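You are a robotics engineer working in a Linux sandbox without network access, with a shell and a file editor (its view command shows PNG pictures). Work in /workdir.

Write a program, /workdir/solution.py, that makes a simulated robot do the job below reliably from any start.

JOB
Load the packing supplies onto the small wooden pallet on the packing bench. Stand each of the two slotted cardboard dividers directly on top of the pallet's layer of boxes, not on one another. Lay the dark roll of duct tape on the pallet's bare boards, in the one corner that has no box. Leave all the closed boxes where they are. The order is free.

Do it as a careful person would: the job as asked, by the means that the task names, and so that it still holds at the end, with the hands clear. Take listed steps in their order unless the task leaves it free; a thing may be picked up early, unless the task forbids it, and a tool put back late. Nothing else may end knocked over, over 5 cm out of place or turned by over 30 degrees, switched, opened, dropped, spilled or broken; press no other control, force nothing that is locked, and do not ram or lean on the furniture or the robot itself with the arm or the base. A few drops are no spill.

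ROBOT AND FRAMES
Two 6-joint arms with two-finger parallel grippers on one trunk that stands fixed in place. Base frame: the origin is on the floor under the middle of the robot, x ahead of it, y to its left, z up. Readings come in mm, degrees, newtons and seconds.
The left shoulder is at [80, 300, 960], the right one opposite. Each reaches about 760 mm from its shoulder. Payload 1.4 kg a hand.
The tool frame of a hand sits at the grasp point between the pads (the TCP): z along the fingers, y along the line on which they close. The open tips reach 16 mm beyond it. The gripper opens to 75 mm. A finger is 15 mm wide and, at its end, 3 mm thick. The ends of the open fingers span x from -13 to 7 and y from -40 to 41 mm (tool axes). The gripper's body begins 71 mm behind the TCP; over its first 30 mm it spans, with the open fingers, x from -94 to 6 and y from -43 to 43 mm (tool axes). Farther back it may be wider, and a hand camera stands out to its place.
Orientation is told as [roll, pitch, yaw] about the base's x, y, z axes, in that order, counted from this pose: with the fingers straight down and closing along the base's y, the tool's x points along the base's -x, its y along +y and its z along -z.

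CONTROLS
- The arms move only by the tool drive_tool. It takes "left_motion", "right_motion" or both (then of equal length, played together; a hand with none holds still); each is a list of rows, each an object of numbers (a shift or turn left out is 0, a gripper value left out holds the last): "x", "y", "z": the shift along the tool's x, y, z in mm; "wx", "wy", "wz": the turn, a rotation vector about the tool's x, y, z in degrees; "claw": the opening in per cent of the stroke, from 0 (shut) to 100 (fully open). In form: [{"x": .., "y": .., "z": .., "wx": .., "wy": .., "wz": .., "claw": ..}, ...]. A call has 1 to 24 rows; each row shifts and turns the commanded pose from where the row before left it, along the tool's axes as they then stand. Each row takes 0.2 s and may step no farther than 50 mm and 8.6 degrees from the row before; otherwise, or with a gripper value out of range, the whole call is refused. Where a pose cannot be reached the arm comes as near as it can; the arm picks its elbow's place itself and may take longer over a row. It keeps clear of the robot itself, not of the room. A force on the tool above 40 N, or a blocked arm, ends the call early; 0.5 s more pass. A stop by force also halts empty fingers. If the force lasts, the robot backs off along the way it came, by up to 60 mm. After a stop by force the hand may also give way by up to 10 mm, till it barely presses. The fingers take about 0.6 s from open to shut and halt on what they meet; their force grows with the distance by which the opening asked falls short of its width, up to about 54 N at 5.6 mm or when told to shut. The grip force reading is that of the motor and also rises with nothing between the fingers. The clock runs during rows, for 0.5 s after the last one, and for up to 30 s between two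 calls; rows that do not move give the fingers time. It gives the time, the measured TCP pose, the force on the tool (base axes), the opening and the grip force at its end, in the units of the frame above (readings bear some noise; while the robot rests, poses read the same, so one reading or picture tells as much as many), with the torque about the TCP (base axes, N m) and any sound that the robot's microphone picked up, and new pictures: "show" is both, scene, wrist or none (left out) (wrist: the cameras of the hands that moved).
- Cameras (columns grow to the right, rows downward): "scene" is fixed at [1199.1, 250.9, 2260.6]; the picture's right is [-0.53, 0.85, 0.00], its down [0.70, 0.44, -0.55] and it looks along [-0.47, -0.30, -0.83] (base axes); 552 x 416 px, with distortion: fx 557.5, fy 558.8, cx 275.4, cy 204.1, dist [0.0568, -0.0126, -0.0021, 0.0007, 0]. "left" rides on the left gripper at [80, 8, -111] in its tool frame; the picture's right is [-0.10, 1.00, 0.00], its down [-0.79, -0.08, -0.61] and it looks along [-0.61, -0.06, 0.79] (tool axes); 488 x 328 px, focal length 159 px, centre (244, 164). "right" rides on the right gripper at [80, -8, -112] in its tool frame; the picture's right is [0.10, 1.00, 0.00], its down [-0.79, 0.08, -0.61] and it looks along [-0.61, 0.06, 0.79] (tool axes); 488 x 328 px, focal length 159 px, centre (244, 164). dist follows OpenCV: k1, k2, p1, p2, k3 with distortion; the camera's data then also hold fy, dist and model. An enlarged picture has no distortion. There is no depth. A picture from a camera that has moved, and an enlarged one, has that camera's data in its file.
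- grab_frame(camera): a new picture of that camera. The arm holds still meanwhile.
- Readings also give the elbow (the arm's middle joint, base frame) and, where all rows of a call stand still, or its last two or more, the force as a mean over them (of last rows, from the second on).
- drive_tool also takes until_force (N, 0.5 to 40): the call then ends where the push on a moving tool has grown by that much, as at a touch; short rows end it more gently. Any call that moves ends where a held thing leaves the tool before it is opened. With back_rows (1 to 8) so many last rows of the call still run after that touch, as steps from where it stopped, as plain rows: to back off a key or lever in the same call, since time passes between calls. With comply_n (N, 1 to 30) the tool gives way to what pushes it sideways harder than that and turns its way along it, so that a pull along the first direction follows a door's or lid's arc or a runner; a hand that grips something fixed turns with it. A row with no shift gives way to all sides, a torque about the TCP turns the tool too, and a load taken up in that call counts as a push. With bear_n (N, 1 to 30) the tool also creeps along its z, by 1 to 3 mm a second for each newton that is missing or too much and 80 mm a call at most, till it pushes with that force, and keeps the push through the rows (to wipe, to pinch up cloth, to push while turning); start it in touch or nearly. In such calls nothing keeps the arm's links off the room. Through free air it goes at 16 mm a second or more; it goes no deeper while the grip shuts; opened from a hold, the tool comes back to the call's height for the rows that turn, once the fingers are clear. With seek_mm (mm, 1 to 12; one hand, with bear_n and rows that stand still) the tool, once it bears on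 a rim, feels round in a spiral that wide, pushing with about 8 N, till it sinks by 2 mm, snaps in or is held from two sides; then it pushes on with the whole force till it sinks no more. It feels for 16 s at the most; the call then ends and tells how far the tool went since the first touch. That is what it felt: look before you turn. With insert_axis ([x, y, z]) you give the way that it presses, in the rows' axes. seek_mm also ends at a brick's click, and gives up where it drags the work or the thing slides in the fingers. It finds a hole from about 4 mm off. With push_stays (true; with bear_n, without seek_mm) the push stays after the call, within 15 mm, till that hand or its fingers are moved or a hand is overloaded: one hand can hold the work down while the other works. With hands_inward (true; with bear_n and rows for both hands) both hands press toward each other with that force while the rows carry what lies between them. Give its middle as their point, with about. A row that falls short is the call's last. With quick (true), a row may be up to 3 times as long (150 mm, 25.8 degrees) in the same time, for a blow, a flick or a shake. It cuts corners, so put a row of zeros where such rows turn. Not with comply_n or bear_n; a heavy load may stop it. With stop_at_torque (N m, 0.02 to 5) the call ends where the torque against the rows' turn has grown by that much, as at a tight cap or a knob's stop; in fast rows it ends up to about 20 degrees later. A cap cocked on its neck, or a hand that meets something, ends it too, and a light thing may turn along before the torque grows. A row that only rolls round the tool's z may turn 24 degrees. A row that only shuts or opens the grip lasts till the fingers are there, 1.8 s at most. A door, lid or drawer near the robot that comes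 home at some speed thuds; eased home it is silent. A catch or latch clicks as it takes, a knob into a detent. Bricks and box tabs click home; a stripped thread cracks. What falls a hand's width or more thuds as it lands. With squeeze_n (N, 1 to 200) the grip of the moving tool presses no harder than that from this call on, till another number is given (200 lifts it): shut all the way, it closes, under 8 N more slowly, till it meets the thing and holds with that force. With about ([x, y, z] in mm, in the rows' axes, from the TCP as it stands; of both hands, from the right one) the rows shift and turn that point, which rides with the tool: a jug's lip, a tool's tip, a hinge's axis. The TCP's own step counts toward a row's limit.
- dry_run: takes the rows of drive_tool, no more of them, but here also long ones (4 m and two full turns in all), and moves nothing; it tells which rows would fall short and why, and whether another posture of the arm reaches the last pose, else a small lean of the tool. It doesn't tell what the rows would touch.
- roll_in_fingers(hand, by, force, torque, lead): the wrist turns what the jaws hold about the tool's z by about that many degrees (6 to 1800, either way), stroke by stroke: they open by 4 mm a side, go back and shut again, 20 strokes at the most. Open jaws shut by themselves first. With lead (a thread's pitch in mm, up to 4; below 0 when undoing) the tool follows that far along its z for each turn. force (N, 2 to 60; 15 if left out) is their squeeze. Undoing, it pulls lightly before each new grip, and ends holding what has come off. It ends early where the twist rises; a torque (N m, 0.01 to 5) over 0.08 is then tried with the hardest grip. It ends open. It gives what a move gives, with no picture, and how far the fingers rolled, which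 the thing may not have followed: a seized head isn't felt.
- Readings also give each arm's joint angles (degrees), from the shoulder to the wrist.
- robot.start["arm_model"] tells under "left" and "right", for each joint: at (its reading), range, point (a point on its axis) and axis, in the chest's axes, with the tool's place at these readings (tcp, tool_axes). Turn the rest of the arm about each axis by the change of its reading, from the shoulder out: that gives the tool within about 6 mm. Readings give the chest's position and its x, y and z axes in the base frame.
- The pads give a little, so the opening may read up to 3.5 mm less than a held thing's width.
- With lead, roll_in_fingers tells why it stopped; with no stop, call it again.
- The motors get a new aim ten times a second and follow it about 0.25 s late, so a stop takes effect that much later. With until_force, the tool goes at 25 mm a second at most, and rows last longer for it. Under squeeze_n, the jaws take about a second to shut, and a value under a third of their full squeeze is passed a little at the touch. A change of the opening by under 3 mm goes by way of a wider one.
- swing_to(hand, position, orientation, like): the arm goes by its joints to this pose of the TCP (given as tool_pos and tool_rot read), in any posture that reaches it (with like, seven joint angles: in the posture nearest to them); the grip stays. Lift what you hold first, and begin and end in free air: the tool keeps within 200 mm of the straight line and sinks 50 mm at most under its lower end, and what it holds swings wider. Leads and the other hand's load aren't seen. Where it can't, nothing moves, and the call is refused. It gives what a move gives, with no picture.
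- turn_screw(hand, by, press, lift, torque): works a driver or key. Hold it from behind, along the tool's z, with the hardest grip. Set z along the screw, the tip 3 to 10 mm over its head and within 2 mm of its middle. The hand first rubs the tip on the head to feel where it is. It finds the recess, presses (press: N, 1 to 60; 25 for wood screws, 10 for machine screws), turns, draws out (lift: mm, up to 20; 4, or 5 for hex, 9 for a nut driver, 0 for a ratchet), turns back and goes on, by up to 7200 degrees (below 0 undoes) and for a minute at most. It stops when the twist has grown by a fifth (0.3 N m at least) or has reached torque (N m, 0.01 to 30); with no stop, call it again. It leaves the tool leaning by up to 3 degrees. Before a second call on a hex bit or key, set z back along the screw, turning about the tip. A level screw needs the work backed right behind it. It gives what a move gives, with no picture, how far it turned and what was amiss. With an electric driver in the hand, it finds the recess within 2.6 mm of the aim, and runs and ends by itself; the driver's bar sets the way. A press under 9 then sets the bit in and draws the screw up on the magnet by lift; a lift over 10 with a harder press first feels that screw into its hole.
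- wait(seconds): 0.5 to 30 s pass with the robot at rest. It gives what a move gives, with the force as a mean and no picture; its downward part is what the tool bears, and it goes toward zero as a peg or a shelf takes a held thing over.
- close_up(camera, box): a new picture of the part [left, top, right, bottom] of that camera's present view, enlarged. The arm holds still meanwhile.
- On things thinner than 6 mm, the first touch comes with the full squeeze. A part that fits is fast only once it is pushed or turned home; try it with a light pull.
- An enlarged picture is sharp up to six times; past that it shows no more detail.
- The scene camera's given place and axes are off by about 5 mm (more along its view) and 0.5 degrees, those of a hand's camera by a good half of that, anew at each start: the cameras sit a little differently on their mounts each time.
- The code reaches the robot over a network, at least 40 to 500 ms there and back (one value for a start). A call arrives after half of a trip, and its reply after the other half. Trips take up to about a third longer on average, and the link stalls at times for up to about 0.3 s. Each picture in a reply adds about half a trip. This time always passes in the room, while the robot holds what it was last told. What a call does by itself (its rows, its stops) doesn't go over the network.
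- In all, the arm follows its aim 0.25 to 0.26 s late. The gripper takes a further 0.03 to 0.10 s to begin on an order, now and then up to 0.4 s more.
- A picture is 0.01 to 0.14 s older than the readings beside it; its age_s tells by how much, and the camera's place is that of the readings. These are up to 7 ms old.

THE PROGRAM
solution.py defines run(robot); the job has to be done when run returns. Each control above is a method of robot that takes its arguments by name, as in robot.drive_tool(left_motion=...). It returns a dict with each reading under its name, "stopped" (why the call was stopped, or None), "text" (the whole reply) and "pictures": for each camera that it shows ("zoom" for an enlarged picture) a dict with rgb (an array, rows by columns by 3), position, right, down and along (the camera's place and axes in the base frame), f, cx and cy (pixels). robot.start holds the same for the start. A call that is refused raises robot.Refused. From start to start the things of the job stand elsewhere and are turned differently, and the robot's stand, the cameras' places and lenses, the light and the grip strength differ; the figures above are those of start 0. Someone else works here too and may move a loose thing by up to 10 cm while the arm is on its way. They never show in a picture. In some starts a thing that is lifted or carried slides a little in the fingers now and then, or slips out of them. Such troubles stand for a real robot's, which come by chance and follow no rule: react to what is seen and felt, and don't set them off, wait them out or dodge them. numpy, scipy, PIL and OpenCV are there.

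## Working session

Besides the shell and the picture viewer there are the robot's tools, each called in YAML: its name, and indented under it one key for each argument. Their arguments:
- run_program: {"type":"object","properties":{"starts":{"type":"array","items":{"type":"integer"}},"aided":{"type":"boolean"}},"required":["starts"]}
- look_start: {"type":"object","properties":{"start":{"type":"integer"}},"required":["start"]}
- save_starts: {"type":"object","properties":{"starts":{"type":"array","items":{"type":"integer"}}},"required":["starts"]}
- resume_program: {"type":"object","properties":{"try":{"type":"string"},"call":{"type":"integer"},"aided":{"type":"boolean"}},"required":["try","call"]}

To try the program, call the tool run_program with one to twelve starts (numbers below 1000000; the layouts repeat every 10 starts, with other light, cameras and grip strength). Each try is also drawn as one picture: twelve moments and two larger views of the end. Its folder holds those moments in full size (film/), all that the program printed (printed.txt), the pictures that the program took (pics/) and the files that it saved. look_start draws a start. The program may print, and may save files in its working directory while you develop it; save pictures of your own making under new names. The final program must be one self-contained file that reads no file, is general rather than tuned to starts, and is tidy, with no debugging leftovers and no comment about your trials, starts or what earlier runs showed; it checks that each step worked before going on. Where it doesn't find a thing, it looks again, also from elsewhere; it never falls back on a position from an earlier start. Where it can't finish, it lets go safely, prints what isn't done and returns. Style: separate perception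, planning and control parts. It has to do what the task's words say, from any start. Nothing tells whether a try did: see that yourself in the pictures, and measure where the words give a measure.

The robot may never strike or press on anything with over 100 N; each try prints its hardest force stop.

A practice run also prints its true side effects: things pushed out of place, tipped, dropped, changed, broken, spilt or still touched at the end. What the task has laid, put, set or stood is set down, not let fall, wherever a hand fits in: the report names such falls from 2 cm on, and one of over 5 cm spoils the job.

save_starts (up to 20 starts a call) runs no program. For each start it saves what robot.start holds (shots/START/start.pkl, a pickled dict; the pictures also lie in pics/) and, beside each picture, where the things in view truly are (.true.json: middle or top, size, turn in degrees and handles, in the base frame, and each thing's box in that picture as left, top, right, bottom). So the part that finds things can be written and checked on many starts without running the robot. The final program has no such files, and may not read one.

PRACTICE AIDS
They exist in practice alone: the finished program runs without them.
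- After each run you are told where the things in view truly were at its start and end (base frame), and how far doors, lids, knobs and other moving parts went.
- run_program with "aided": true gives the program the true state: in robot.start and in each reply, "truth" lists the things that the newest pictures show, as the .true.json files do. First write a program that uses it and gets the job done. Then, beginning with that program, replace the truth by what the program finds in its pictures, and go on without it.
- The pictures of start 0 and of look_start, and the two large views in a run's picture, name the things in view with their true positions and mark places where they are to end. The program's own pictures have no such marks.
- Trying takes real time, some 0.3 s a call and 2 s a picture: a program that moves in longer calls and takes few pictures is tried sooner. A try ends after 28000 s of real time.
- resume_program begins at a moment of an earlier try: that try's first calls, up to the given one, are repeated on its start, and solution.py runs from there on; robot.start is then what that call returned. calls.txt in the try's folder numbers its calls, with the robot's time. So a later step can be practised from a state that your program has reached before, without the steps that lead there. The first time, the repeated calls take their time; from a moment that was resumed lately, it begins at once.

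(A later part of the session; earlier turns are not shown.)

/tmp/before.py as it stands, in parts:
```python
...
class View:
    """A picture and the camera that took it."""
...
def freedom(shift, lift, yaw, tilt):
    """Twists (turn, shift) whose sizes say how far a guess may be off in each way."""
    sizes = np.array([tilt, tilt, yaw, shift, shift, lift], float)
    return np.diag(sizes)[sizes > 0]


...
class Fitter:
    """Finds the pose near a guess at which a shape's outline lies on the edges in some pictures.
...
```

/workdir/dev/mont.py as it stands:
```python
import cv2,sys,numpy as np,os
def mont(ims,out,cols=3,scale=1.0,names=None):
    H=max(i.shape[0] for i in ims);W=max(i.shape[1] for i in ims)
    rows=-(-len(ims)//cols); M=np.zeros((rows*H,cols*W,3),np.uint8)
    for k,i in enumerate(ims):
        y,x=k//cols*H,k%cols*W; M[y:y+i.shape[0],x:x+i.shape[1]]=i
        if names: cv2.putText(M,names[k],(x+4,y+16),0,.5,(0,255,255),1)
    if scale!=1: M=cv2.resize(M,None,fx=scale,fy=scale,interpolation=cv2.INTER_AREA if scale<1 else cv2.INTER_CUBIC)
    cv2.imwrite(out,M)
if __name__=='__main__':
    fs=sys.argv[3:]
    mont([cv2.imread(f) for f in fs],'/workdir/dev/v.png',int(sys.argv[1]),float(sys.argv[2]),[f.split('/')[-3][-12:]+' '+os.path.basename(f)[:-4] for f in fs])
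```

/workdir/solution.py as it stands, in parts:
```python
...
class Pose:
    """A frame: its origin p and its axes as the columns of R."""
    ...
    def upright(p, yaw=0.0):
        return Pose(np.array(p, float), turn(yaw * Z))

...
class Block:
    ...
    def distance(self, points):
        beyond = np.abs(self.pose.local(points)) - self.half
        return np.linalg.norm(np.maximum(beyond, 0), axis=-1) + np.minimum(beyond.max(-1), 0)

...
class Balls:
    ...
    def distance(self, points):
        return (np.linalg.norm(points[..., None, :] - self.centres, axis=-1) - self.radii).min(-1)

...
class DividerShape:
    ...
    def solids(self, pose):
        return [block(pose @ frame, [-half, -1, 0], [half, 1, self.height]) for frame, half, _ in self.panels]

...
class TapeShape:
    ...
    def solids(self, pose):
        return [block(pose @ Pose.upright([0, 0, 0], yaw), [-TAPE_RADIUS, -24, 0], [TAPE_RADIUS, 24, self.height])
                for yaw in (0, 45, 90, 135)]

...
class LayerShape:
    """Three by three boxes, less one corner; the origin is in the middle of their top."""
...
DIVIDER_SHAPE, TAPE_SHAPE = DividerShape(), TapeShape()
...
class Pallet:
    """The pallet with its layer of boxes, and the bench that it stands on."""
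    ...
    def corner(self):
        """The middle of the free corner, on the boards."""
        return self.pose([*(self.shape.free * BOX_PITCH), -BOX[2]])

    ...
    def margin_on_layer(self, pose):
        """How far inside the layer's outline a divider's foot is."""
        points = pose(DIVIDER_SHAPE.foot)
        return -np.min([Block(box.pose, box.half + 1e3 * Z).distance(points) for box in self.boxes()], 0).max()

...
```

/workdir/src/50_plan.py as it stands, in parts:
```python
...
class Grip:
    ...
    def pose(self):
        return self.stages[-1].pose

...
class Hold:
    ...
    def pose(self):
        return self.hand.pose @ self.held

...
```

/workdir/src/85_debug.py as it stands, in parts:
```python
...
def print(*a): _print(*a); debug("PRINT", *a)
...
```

View /workdir/dev/ends.png

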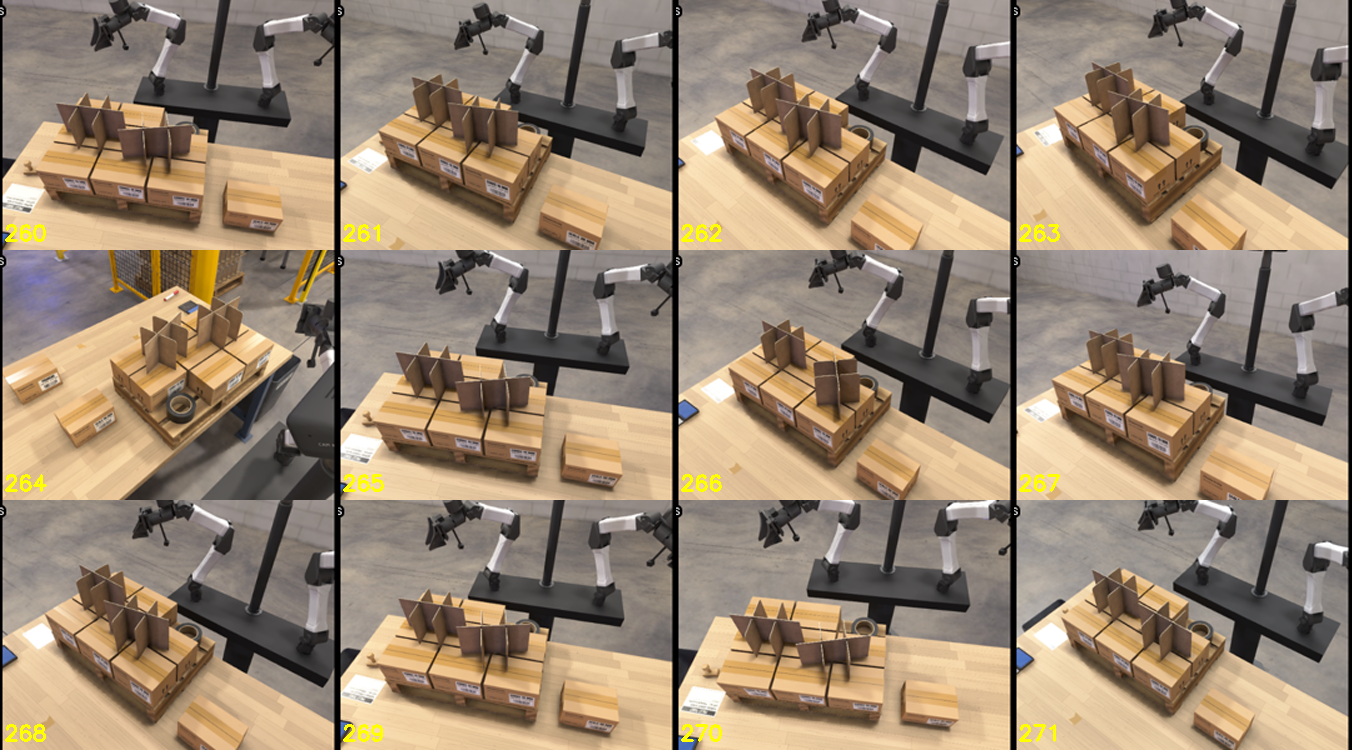

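View /workdir/runs/044_start266/film.png

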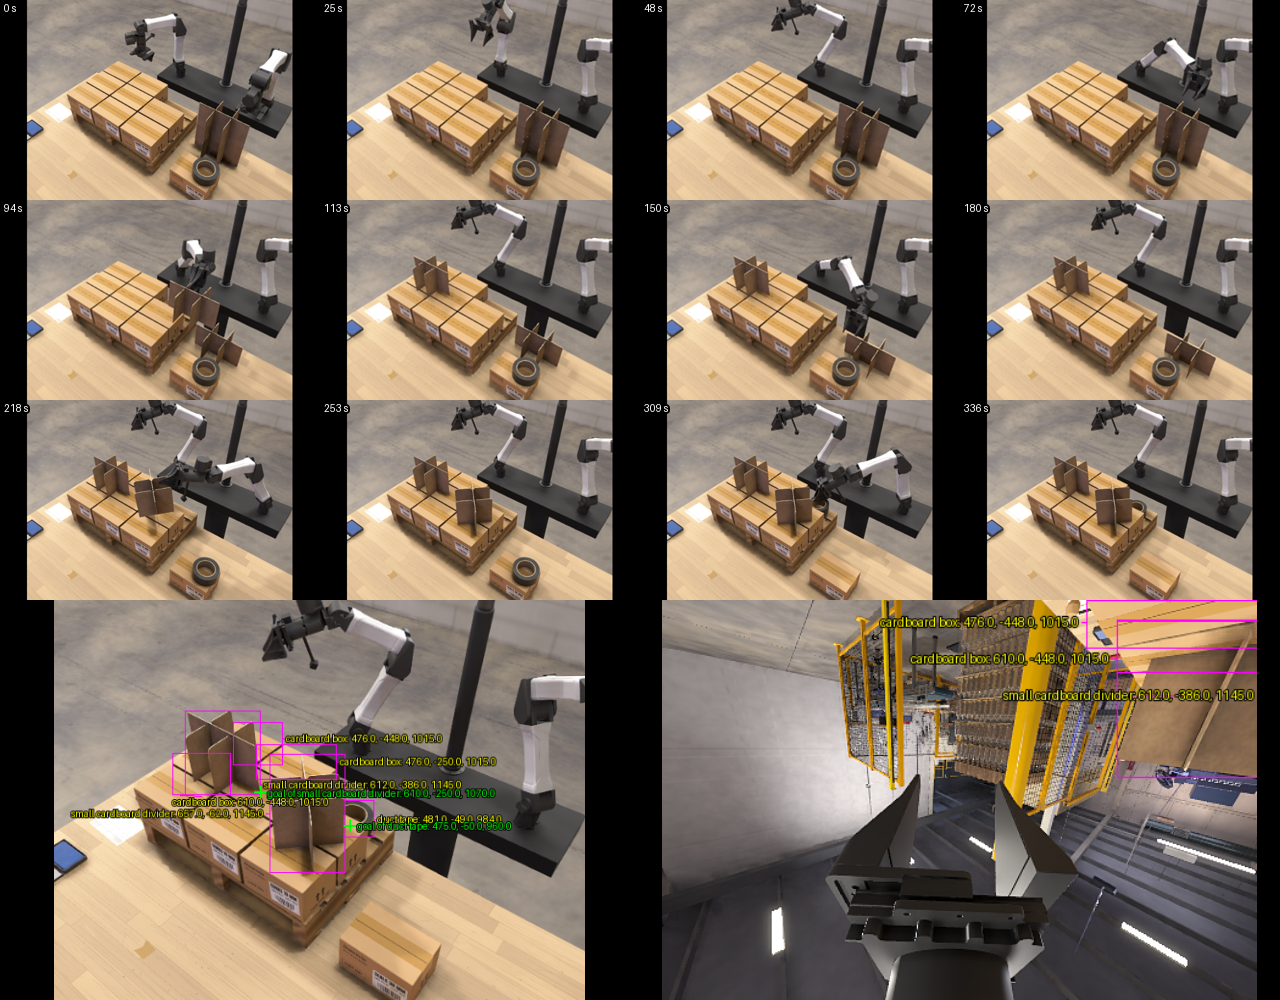

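View /workdir/runs/044_start269/film.png

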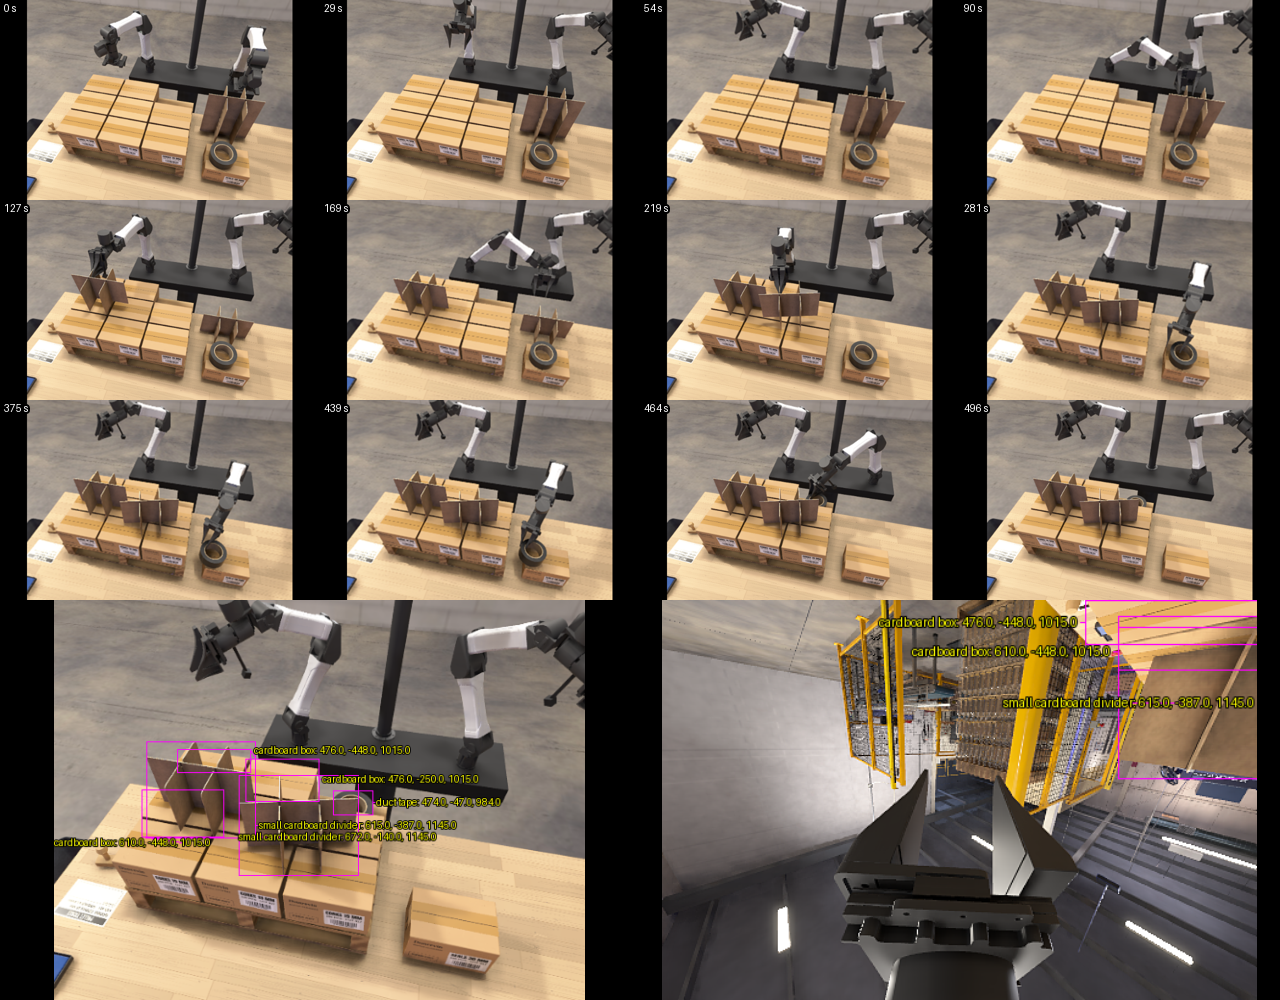

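```bash
cd /workdir && cat > /tmp/meas.py <<'E'
import sys; sys.path.insert(0,'/workdir')
import numpy as np, solution as s
R={260:((610,-300),(617,-439,-90),(672,-189,-75),(476,-98)),261:((610,-250),(613,-388,-91),(675,-138,-75),(477,-48)),
262:((610,-250),(616,-389,-90),(672,-139,-75),(477,-48)),263:((610,-250),(610,-390,-90),(674,-137,-76),(477,-48)),
264:((560,-300),(560,-437,-90),(618,-184,-75),(426,-100)),265:((660,-300),(658,-441,-91),(724,-189,-73),(527,-97)),
266:((610,-250),(612,-386,-91),(657,-62,-136),(481,-49)),267:((610,-250),(613,-388,-91),(673,-137,-75),(478,-47)),
268:((560,-300),(564,-436,-90),(626,-188,-75),(427,-99)),269:((610,-250),(615,-387,-90),(672,-140,-75),(474,-47)),
270:((610,-300),(615,-441,-90),(670,-191,-75),(473,-95)),271:((610,-250),(618,-387,-90),(657,-100,-90),(479,-47))}
for k,(p,a,b,t) in R.items():
    pal=s.Pallet(s.LayerShape((-1,1)),s.Pose.upright([*p,1070]))
    P=[s.Pose.upright([d[0],d[1],1070],d[2]+90) for d in (a,b)]
    gap=min(x.distance(P[1](s.DIVIDER_SHAPE.points)).min() for x in s.DIVIDER_SHAPE.solids(P[0]))
    print(k,'margins',[round(pal.margin_on_layer(q)) for q in P],'gap',round(gap),'roll off corner',np.round(np.array(t)-pal.corner[:2]))
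E
python3 /tmp/meas.py; echo; grep -n -i -B3 -A3 "left the tool\|thud" runs/044_start266/calls.txt | cut -c1-220 | head -40; echo; grep -n -i -B2 -A2 "left the tool\|thud" runs/044_start269/calls.txt | cut -c1-220 | head -40; head -3 runs/044_start266/calls.txt | cut -c1-200; cmp solution.py runs/044_start266/solution.py && echo same
```

```text
260 margins [31, 36] gap 67 roll off corner [0. 4.]
261 margins [32, 39] gap 67 roll off corner [1. 4.]
262 margins [31, 36] gap 67 roll off corner [1. 4.]
263 margins [30, 39] gap 71 roll off corner [1. 4.]
264 margins [33, 32] gap 70 roll off corner [0. 2.]
265 margins [29, 38] gap 66 roll off corner [1. 5.]
266 margins [34, 18] gap 124 roll off corner [5. 3.]
267 margins [32, 37] gap 68 roll off corner [2. 5.]
268 margins [34, 40] gap 64 roll off corner [1. 3.]
269 margins [33, 36] gap 64 roll off corner [-2.  5.]
270 margins [29, 34] gap 67 roll off corner [-3.  7.]
271 margins [33, 20] gap 56 roll off corner [3. 5.]


1 2.0 s drive_tool
2 4.0 s drive_tool
3 4.9 s swing_to
same
```

```bash
cd /workdir && awk '$2>=78 && $2<=112' runs/044_start266/calls.txt | tr '\n' ';' ; echo; ls runs/044_start266/pics | tr '\n' ' ' | cut -c1-2500; echo; ls runs/044_start266/film; ls runs/044_start269/pics | tr '\n' ' ' | cut -c1200-5000
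```

```text
47 78.3 s drive_tool;48 79.6 s drive_tool;49 80.7 s wait;50 80.8 s grab_frame;51 82.4 s drive_tool;52 88.1 s drive_tool;53 89.3 s drive_tool;54 90.5 s wait;55 90.6 s grab_frame;56 92.5 s drive_tool;57 94.0 s drive_tool;58 96.4 s drive_tool;59 99.7 s drive_tool;60 100.8 s wait;61 100.9 s grab_frame;62 101.4 s grab_frame;63 101.6 s close_up;64 104.0 s drive_tool;65 105.0 s drive_tool;66 106.0 s drive_tool;67 107.2 s drive_tool;68 108.5 s drive_tool;69 109.7 s drive_tool;70 111.2 s drive_tool;
000_left.json 000_left.png 000_right.json 000_right.png 000_scene.json 000_scene.png 009_scene.json 009_scene.png 010_zoom.json 010_zoom.png 012_zoom.json 012_zoom.png 016_right.json 016_right.png 017_scene.json 017_scene.png 018_zoom.json 018_zoom.png 024_left.json 024_left.png 025_scene.json 025_scene.png 026_zoom.json 026_zoom.png 030_scene.json 030_scene.png 031_zoom.json 031_zoom.png 032_zoom.json 032_zoom.png 034_zoom.json 034_zoom.png 035_zoom.json 035_zoom.png 037_zoom.json 037_zoom.png 038_zoom.json 038_zoom.png 045_right.json 045_right.png 049_right.json 049_right.png 054_right.json 054_right.png 061_right.json 061_right.png 068_right.json 068_right.png 076_right.json 076_right.png 077_scene.json 077_scene.png 078_zoom.json 078_zoom.png 090_scene.json 090_scene.png 091_zoom.json 091_zoom.png 092_zoom.json 092_zoom.png 093_zoom.json 093_zoom.png 094_zoom.json 094_zoom.png 096_zoom.json 096_zoom.png 097_zoom.json 097_zoom.png 105_right.json 105_right.png 109_right.json 109_right.png 115_right.json 115_right.png 122_right.json 122_right.png 136_scene.json 136_scene.png 137_zoom.json 137_zoom.png 138_zoom.json 138_zoom.png 139_zoom.json 139_zoom.png 140_zoom.json 140_zoom.png 141_zoom.json 141_zoom.png 142_zoom.json 142_zoom.png 147_left.json 147_left.png 151_left.json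 151_left.png 156_left.json 156_left.png 161_left.json 161_left.png 167_left.json 167_left.png 174_left.json 174_left.png 175_scene.json 175_scene.png 176_zoom.json 176_zoom.png 180_left.json 180_left.png 181_scene.json 181_scene.png 182_zoom.json 182_zoom.png 186_left.json 186_left.png 187_scene.json 187_scene.png 188_zoom.json 188_zoom.png 208_scene.json 208_scene.png 209_zoom.json 209_zoom.png 210_zoom.json 210_zoom.png 211_zoom.json 211_zoom.png 216_left.json 216_left.png 221_left.json 221_left.png 226_left.json 226_left.png 230_left.json 230_left.png 237_left.json 237_left.png 244_left.json 244_left.png 250_left.json 250_left.png 251_scene.json 251_scene.png 252_zoom.json 252_zoom.png 255_left.json 255_left.png 256_scene.json 256_scene.png 257_zoom.json 257_zoom.png 262_left.json 262_left.png 263_scene.json 263_scene.png 264_zoom.json 264_zoom.png 283_scene.json 283_scene.png 284_zoom.json 284_zoom.png 285_zoom.json 285_zoom.png 286_zoom.json 286_zoom.png 

00_0s.png
01_25s.png
02_48s.png
03_72s.png
04_94s.png
05_113s.png
06_150s.png
07_180s.png
08_218s.png
09_253s.png
10_309s.png
11_336s.png
 153_zoom.png 157_right.json 157_right.png 158_scene.json 158_scene.png 159_zoom.json 159_zoom.png 163_right.json 163_right.png 164_scene.json 164_scene.png 165_zoom.json 165_zoom.png 184_scene.json 184_scene.png 185_zoom.json 185_zoom.png 186_zoom.json 186_zoom.png 187_zoom.json 187_zoom.png 192_left.json 192_left.png 197_left.json 197_left.png 202_left.json 202_left.png 207_left.json 207_left.png 213_left.json 213_left.png 220_left.json 220_left.png 231_scene.json 231_scene.png 232_zoom.json 232_zoom.png 233_zoom.json 233_zoom.png 234_zoom.json 234_zoom.png 235_zoom.json 235_zoom.png 241_left.json 241_left.png 245_left.json 245_left.png 250_left.json 250_left.png 254_left.json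 254_left.png 264_left.json 264_left.png 281_scene.json 281_scene.png 282_zoom.json 282_zoom.png 283_zoom.json 283_zoom.png 284_zoom.json 284_zoom.png 289_left.json 289_left.png 293_left.json 293_left.png 299_left.json 299_left.png 303_left.json 303_left.png 309_left.json 309_left.png 317_left.json 317_left.png 323_left.json 323_left.png 324_scene.json 324_scene.png 325_zoom.json 325_zoom.png 328_left.json 328_left.png 329_scene.json 329_scene.png 330_zoom.json 330_zoom.png 333_left.json 333_left.png 334_scene.json 334_scene.png 335_zoom.json 335_zoom.png 354_scene.json 354_scene.png 355_zoom.json 355_zoom.png 356_zoom.json 356_zoom.png 357_zoom.json 357_zoom.png 
```

```bash
cd /workdir && P=runs/044_start266/pics && python3 dev/mont.py 3 0.9 $P/061_right.png $P/068_right.png $P/076_right.png $P/077_scene.png $P/078_zoom.png $P/090_scene.png $P/109_right.png $P/115_right.png $P/122_right.png && awk '$2>=112 && $2<=185' runs/044_start266/calls.txt | tr '\n' ';'
```

```text
71 113.5 s drive_tool;72 114.3 s swing_to;73 114.5 s grab_frame;74 114.7 s close_up;75 115.3 s close_up;76 115.9 s close_up;77 121.0 s close_up;78 121.6 s close_up;79 122.2 s close_up;80 124.2 s drive_tool;81 127.4 s drive_tool;82 132.8 s drive_tool;83 133.7 s drive_tool;84 134.8 s wait;85 134.9 s grab_frame;86 136.6 s drive_tool;87 137.7 s drive_tool;88 138.8 s wait;89 138.9 s grab_frame;90 140.5 s drive_tool;91 141.6 s drive_tool;92 142.6 s drive_tool;93 143.7 s wait;94 143.8 s grab_frame;95 145.6 s drive_tool;96 146.8 s drive_tool;97 148.0 s drive_tool;98 149.3 s drive_tool;99 150.5 s wait;100 150.6 s grab_frame;101 151.8 s drive_tool;102 153.0 s drive_tool;103 154.2 s drive_tool;104 155.5 s drive_tool;105 156.7 s drive_tool;106 157.9 s drive_tool;107 159.0 s drive_tool;108 160.3 s drive_tool;109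 164.3 s drive_tool;110 168.7 s drive_tool;111 169.5 s swing_to;112 169.7 s grab_frame;113 169.9 s close_up;114 170.5 s close_up;115 171.2 s close_up;116 176.7 s close_up;117 177.3 s close_up;118 177.9 s close_up;119 180.0 s drive_tool;120 183.9 s drive_tool;121 185.0 s wait;
```

View /workdir/dev/v.png

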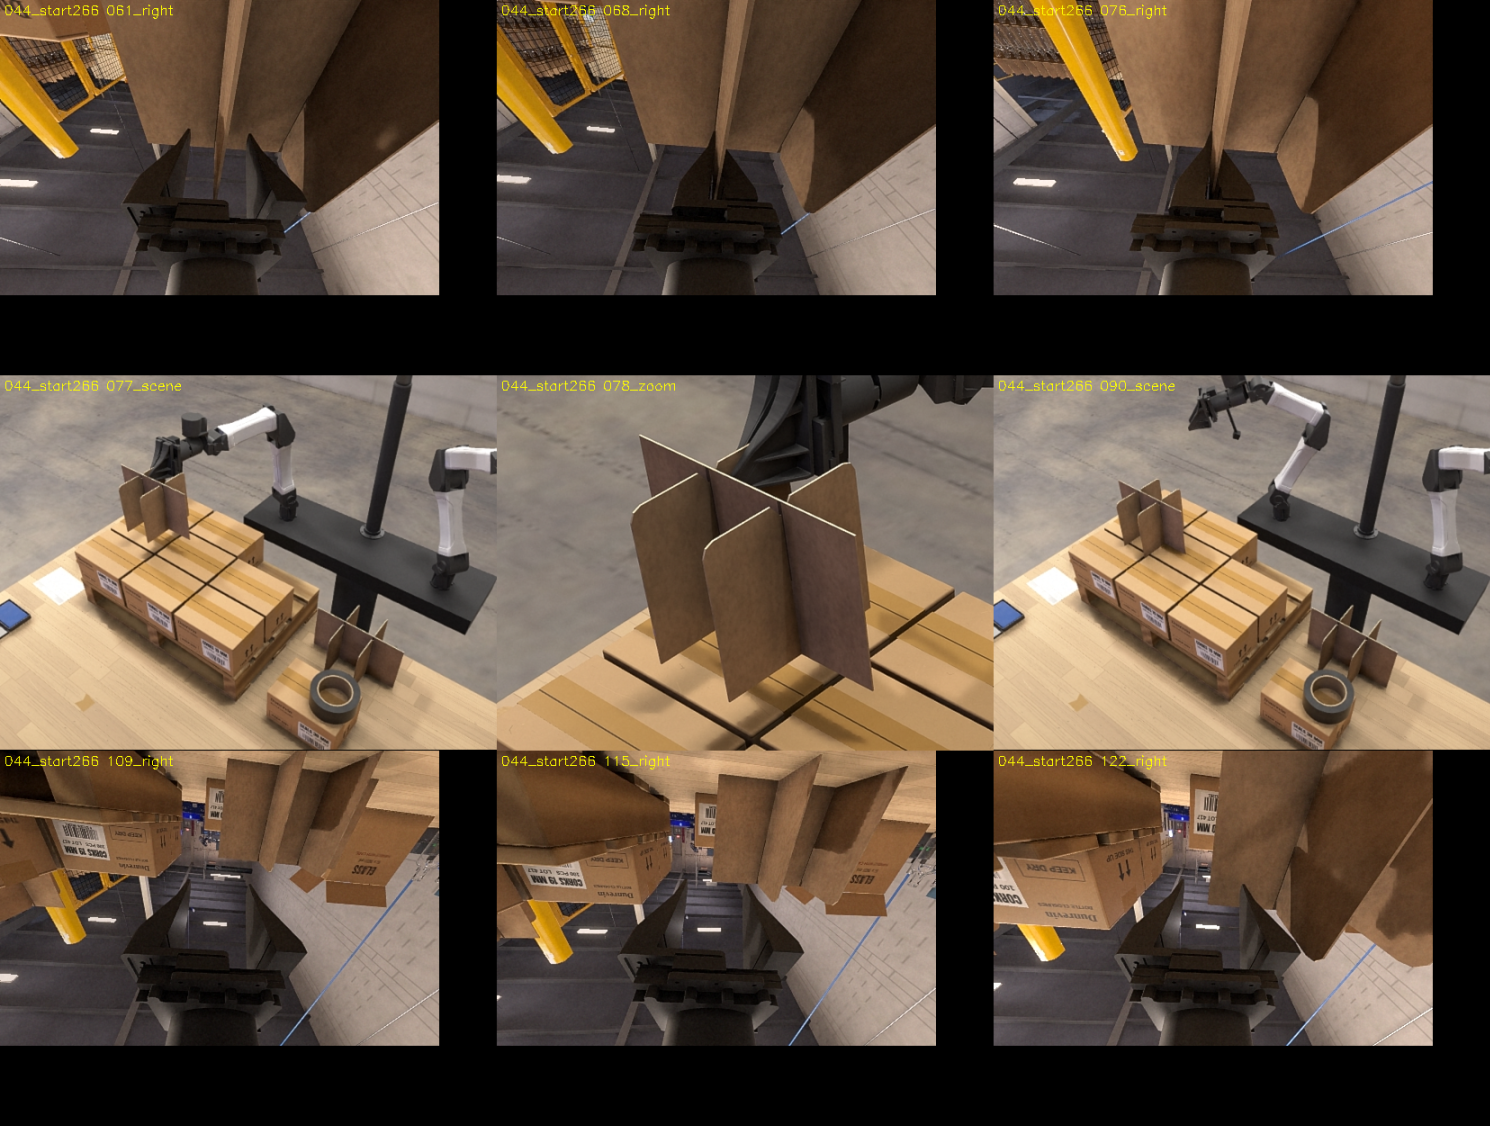

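```bash
cd /workdir && cat > /tmp/drop.py <<'E'
import sys,json; sys.path.insert(0,'/workdir')
import numpy as np, solution as s
from PIL import Image
def view(n):
    b='/workdir/runs/044_start266/pics/'+n
    d=json.load(open(b+'.json')); d['rgb']=np.array(Image.open(b+'.png').convert('RGB')); return d
print({k:v for k,v in view('078_zoom').items() if k!='rgb'})
def fit(n,z):
    v=s.View(view(n))
    best=None
    for dx in (-10,0,10):
        f=s.Fitter(s.DIVIDER_SHAPE,s.Pose.upright([612+dx,-386,z],0),[v],s.freedom(12,12,3,2)).best()
        if best is None or f.support>best.support: best=f
    print(n,np.round(best.pose.p),round(best.pose.tilt,1),round(best.support,2),'lowest',round(best.pose(s.DIVIDER_SHAPE.foot)[:,2].min()))
fit('078_zoom',1115)
for n in ('092_zoom','093_zoom','094_zoom'): fit(n,1070)
E
python3 /tmp/drop.py; python3 - <<'E'
import os
for k in (263,268):
    print(k,[f[:-4] for f in sorted(os.listdir(f'/workdir/runs/044_start{k}/pics')) if f.endswith('png') and 'zoom' not in f])
E
```

```text
{'position': [1361.2, 528.6, 2011.1], 'right': [-0.6117, 0.7911, 0.0], 'down': [0.5272, 0.4077, -0.7455], 'along': [-0.5897, -0.4561, -0.6665], 'f': 1911.1, 'cx': 638.7, 'cy': 423.1, 'age_s': 0.118}
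078_zoom [ 604. -383. 1114.] 1.1 0.86 lowest 1112
092_zoom [ 602. -386. 1070.] 0.0 0.0 lowest 1070
093_zoom [ 602. -386. 1070.] 0.0 0.0 lowest 1070
094_zoom [ 603. -382. 1063.] 0.1 0.89 lowest 1063
263 ['000_left', '000_right', '000_scene', '010_scene', '017_right', '018_scene', '025_left', '026_scene', '031_scene', '044_right', '049_right', '055_right', '061_right', '067_right', '075_right', '076_scene', '080_right', '081_scene', '085_right', '086_scene', '108_scene', '119_right', '120_scene', '126_scene', '139_right', '143_right', '149_right', '154_right', '161_right', '170_right', '171_scene', '175_right', '176_scene', '180_right', '181_scene', '204_scene', '212_left', '217_left', '222_left', '226_left', '234_left', '240_left', '246_left', '247_scene', '251_left', '252_scene', '256_left', '257_scene', '274_scene']
268 ['000_left', '000_right', '000_scene', '009_scene', '015_right', '022_left', '026_scene', '039_right', '043_right', '048_right', '055_right', '062_right', '070_right', '071_scene', '075_right', '076_scene', '080_right', '081_scene', '100_scene', '109_right', '110_scene', '116_scene', '129_right', '133_right', '138_right', '144_right', '152_right', '158_right', '159_scene', '163_right', '164_scene', '168_right', '169_scene', '189_scene', '197_left', '202_left', '207_left', '211_left', '221_left', '228_left', '233_left', '234_scene', '238_left', '239_scene', '243_left', '244_scene', '262_scene']
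```

```bash
cd /workdir && python3 - <<'E'
from PIL import Image
ims=[Image.open(f'runs/044_start{k}/film.png').crop((0,0,1280,600)) for k in (263,268)]
o=Image.new('RGB',(1280,1200)); o.paste(ims[0],(0,0)); o.paste(ims[1],(0,600)); o.save('dev/two.png')
E
```

```text
(no output)
```

View /workdir/dev/two.png

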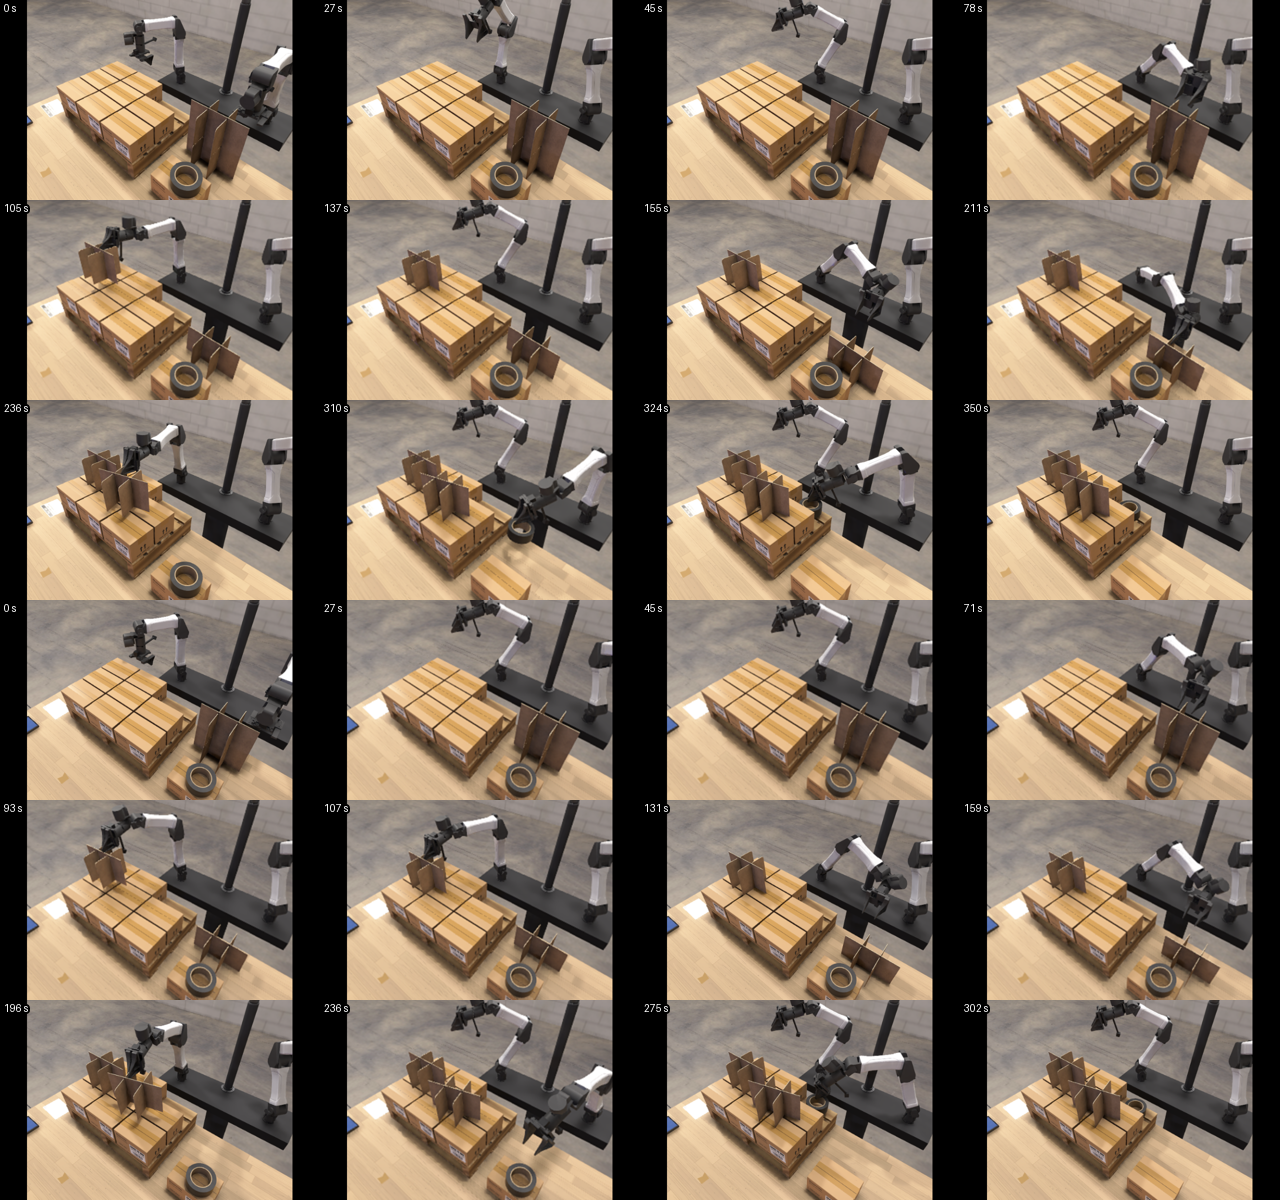

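```bash
cd /workdir && P=runs/044_start269/pics && python3 dev/mont.py 3 0.8 $P/184_scene.png $P/220_left.png $P/231_scene.png $P/264_left.png $P/281_scene.png $P/354_scene.png && cmp solution.py old/final_044.py && grep -c -i "debug\|truth\|open(" solution.py
```

```text
0
```

View /workdir/dev/v.png

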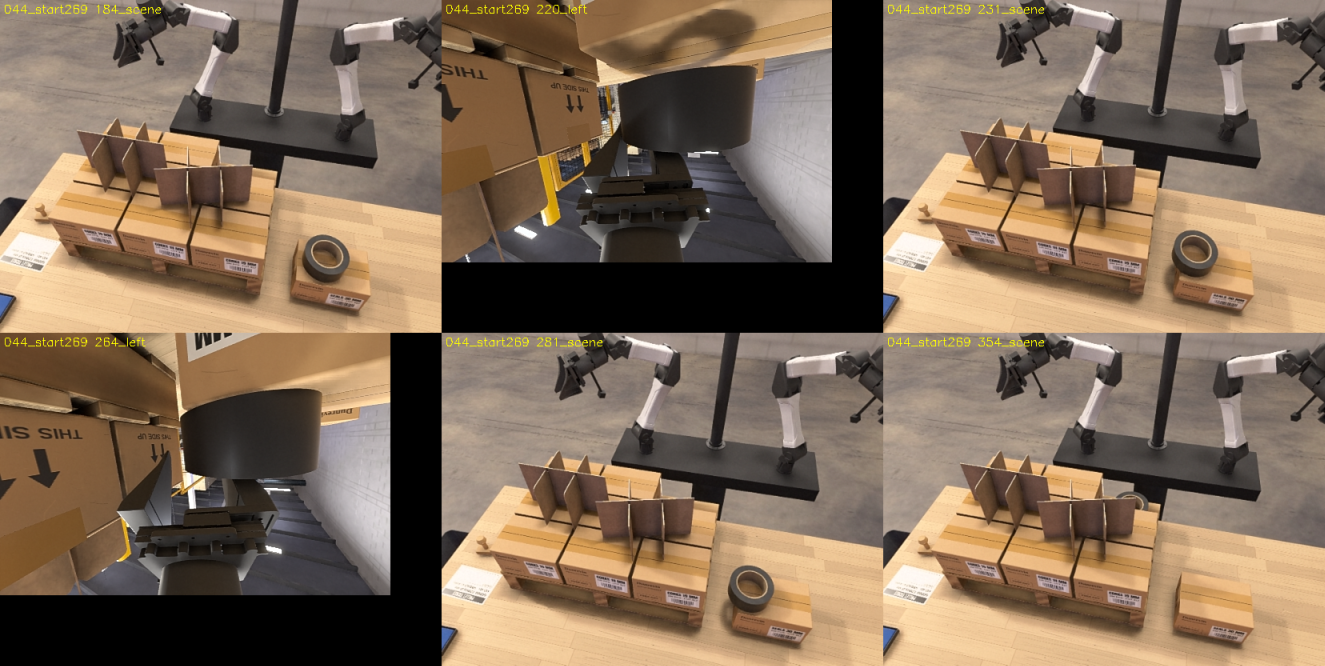

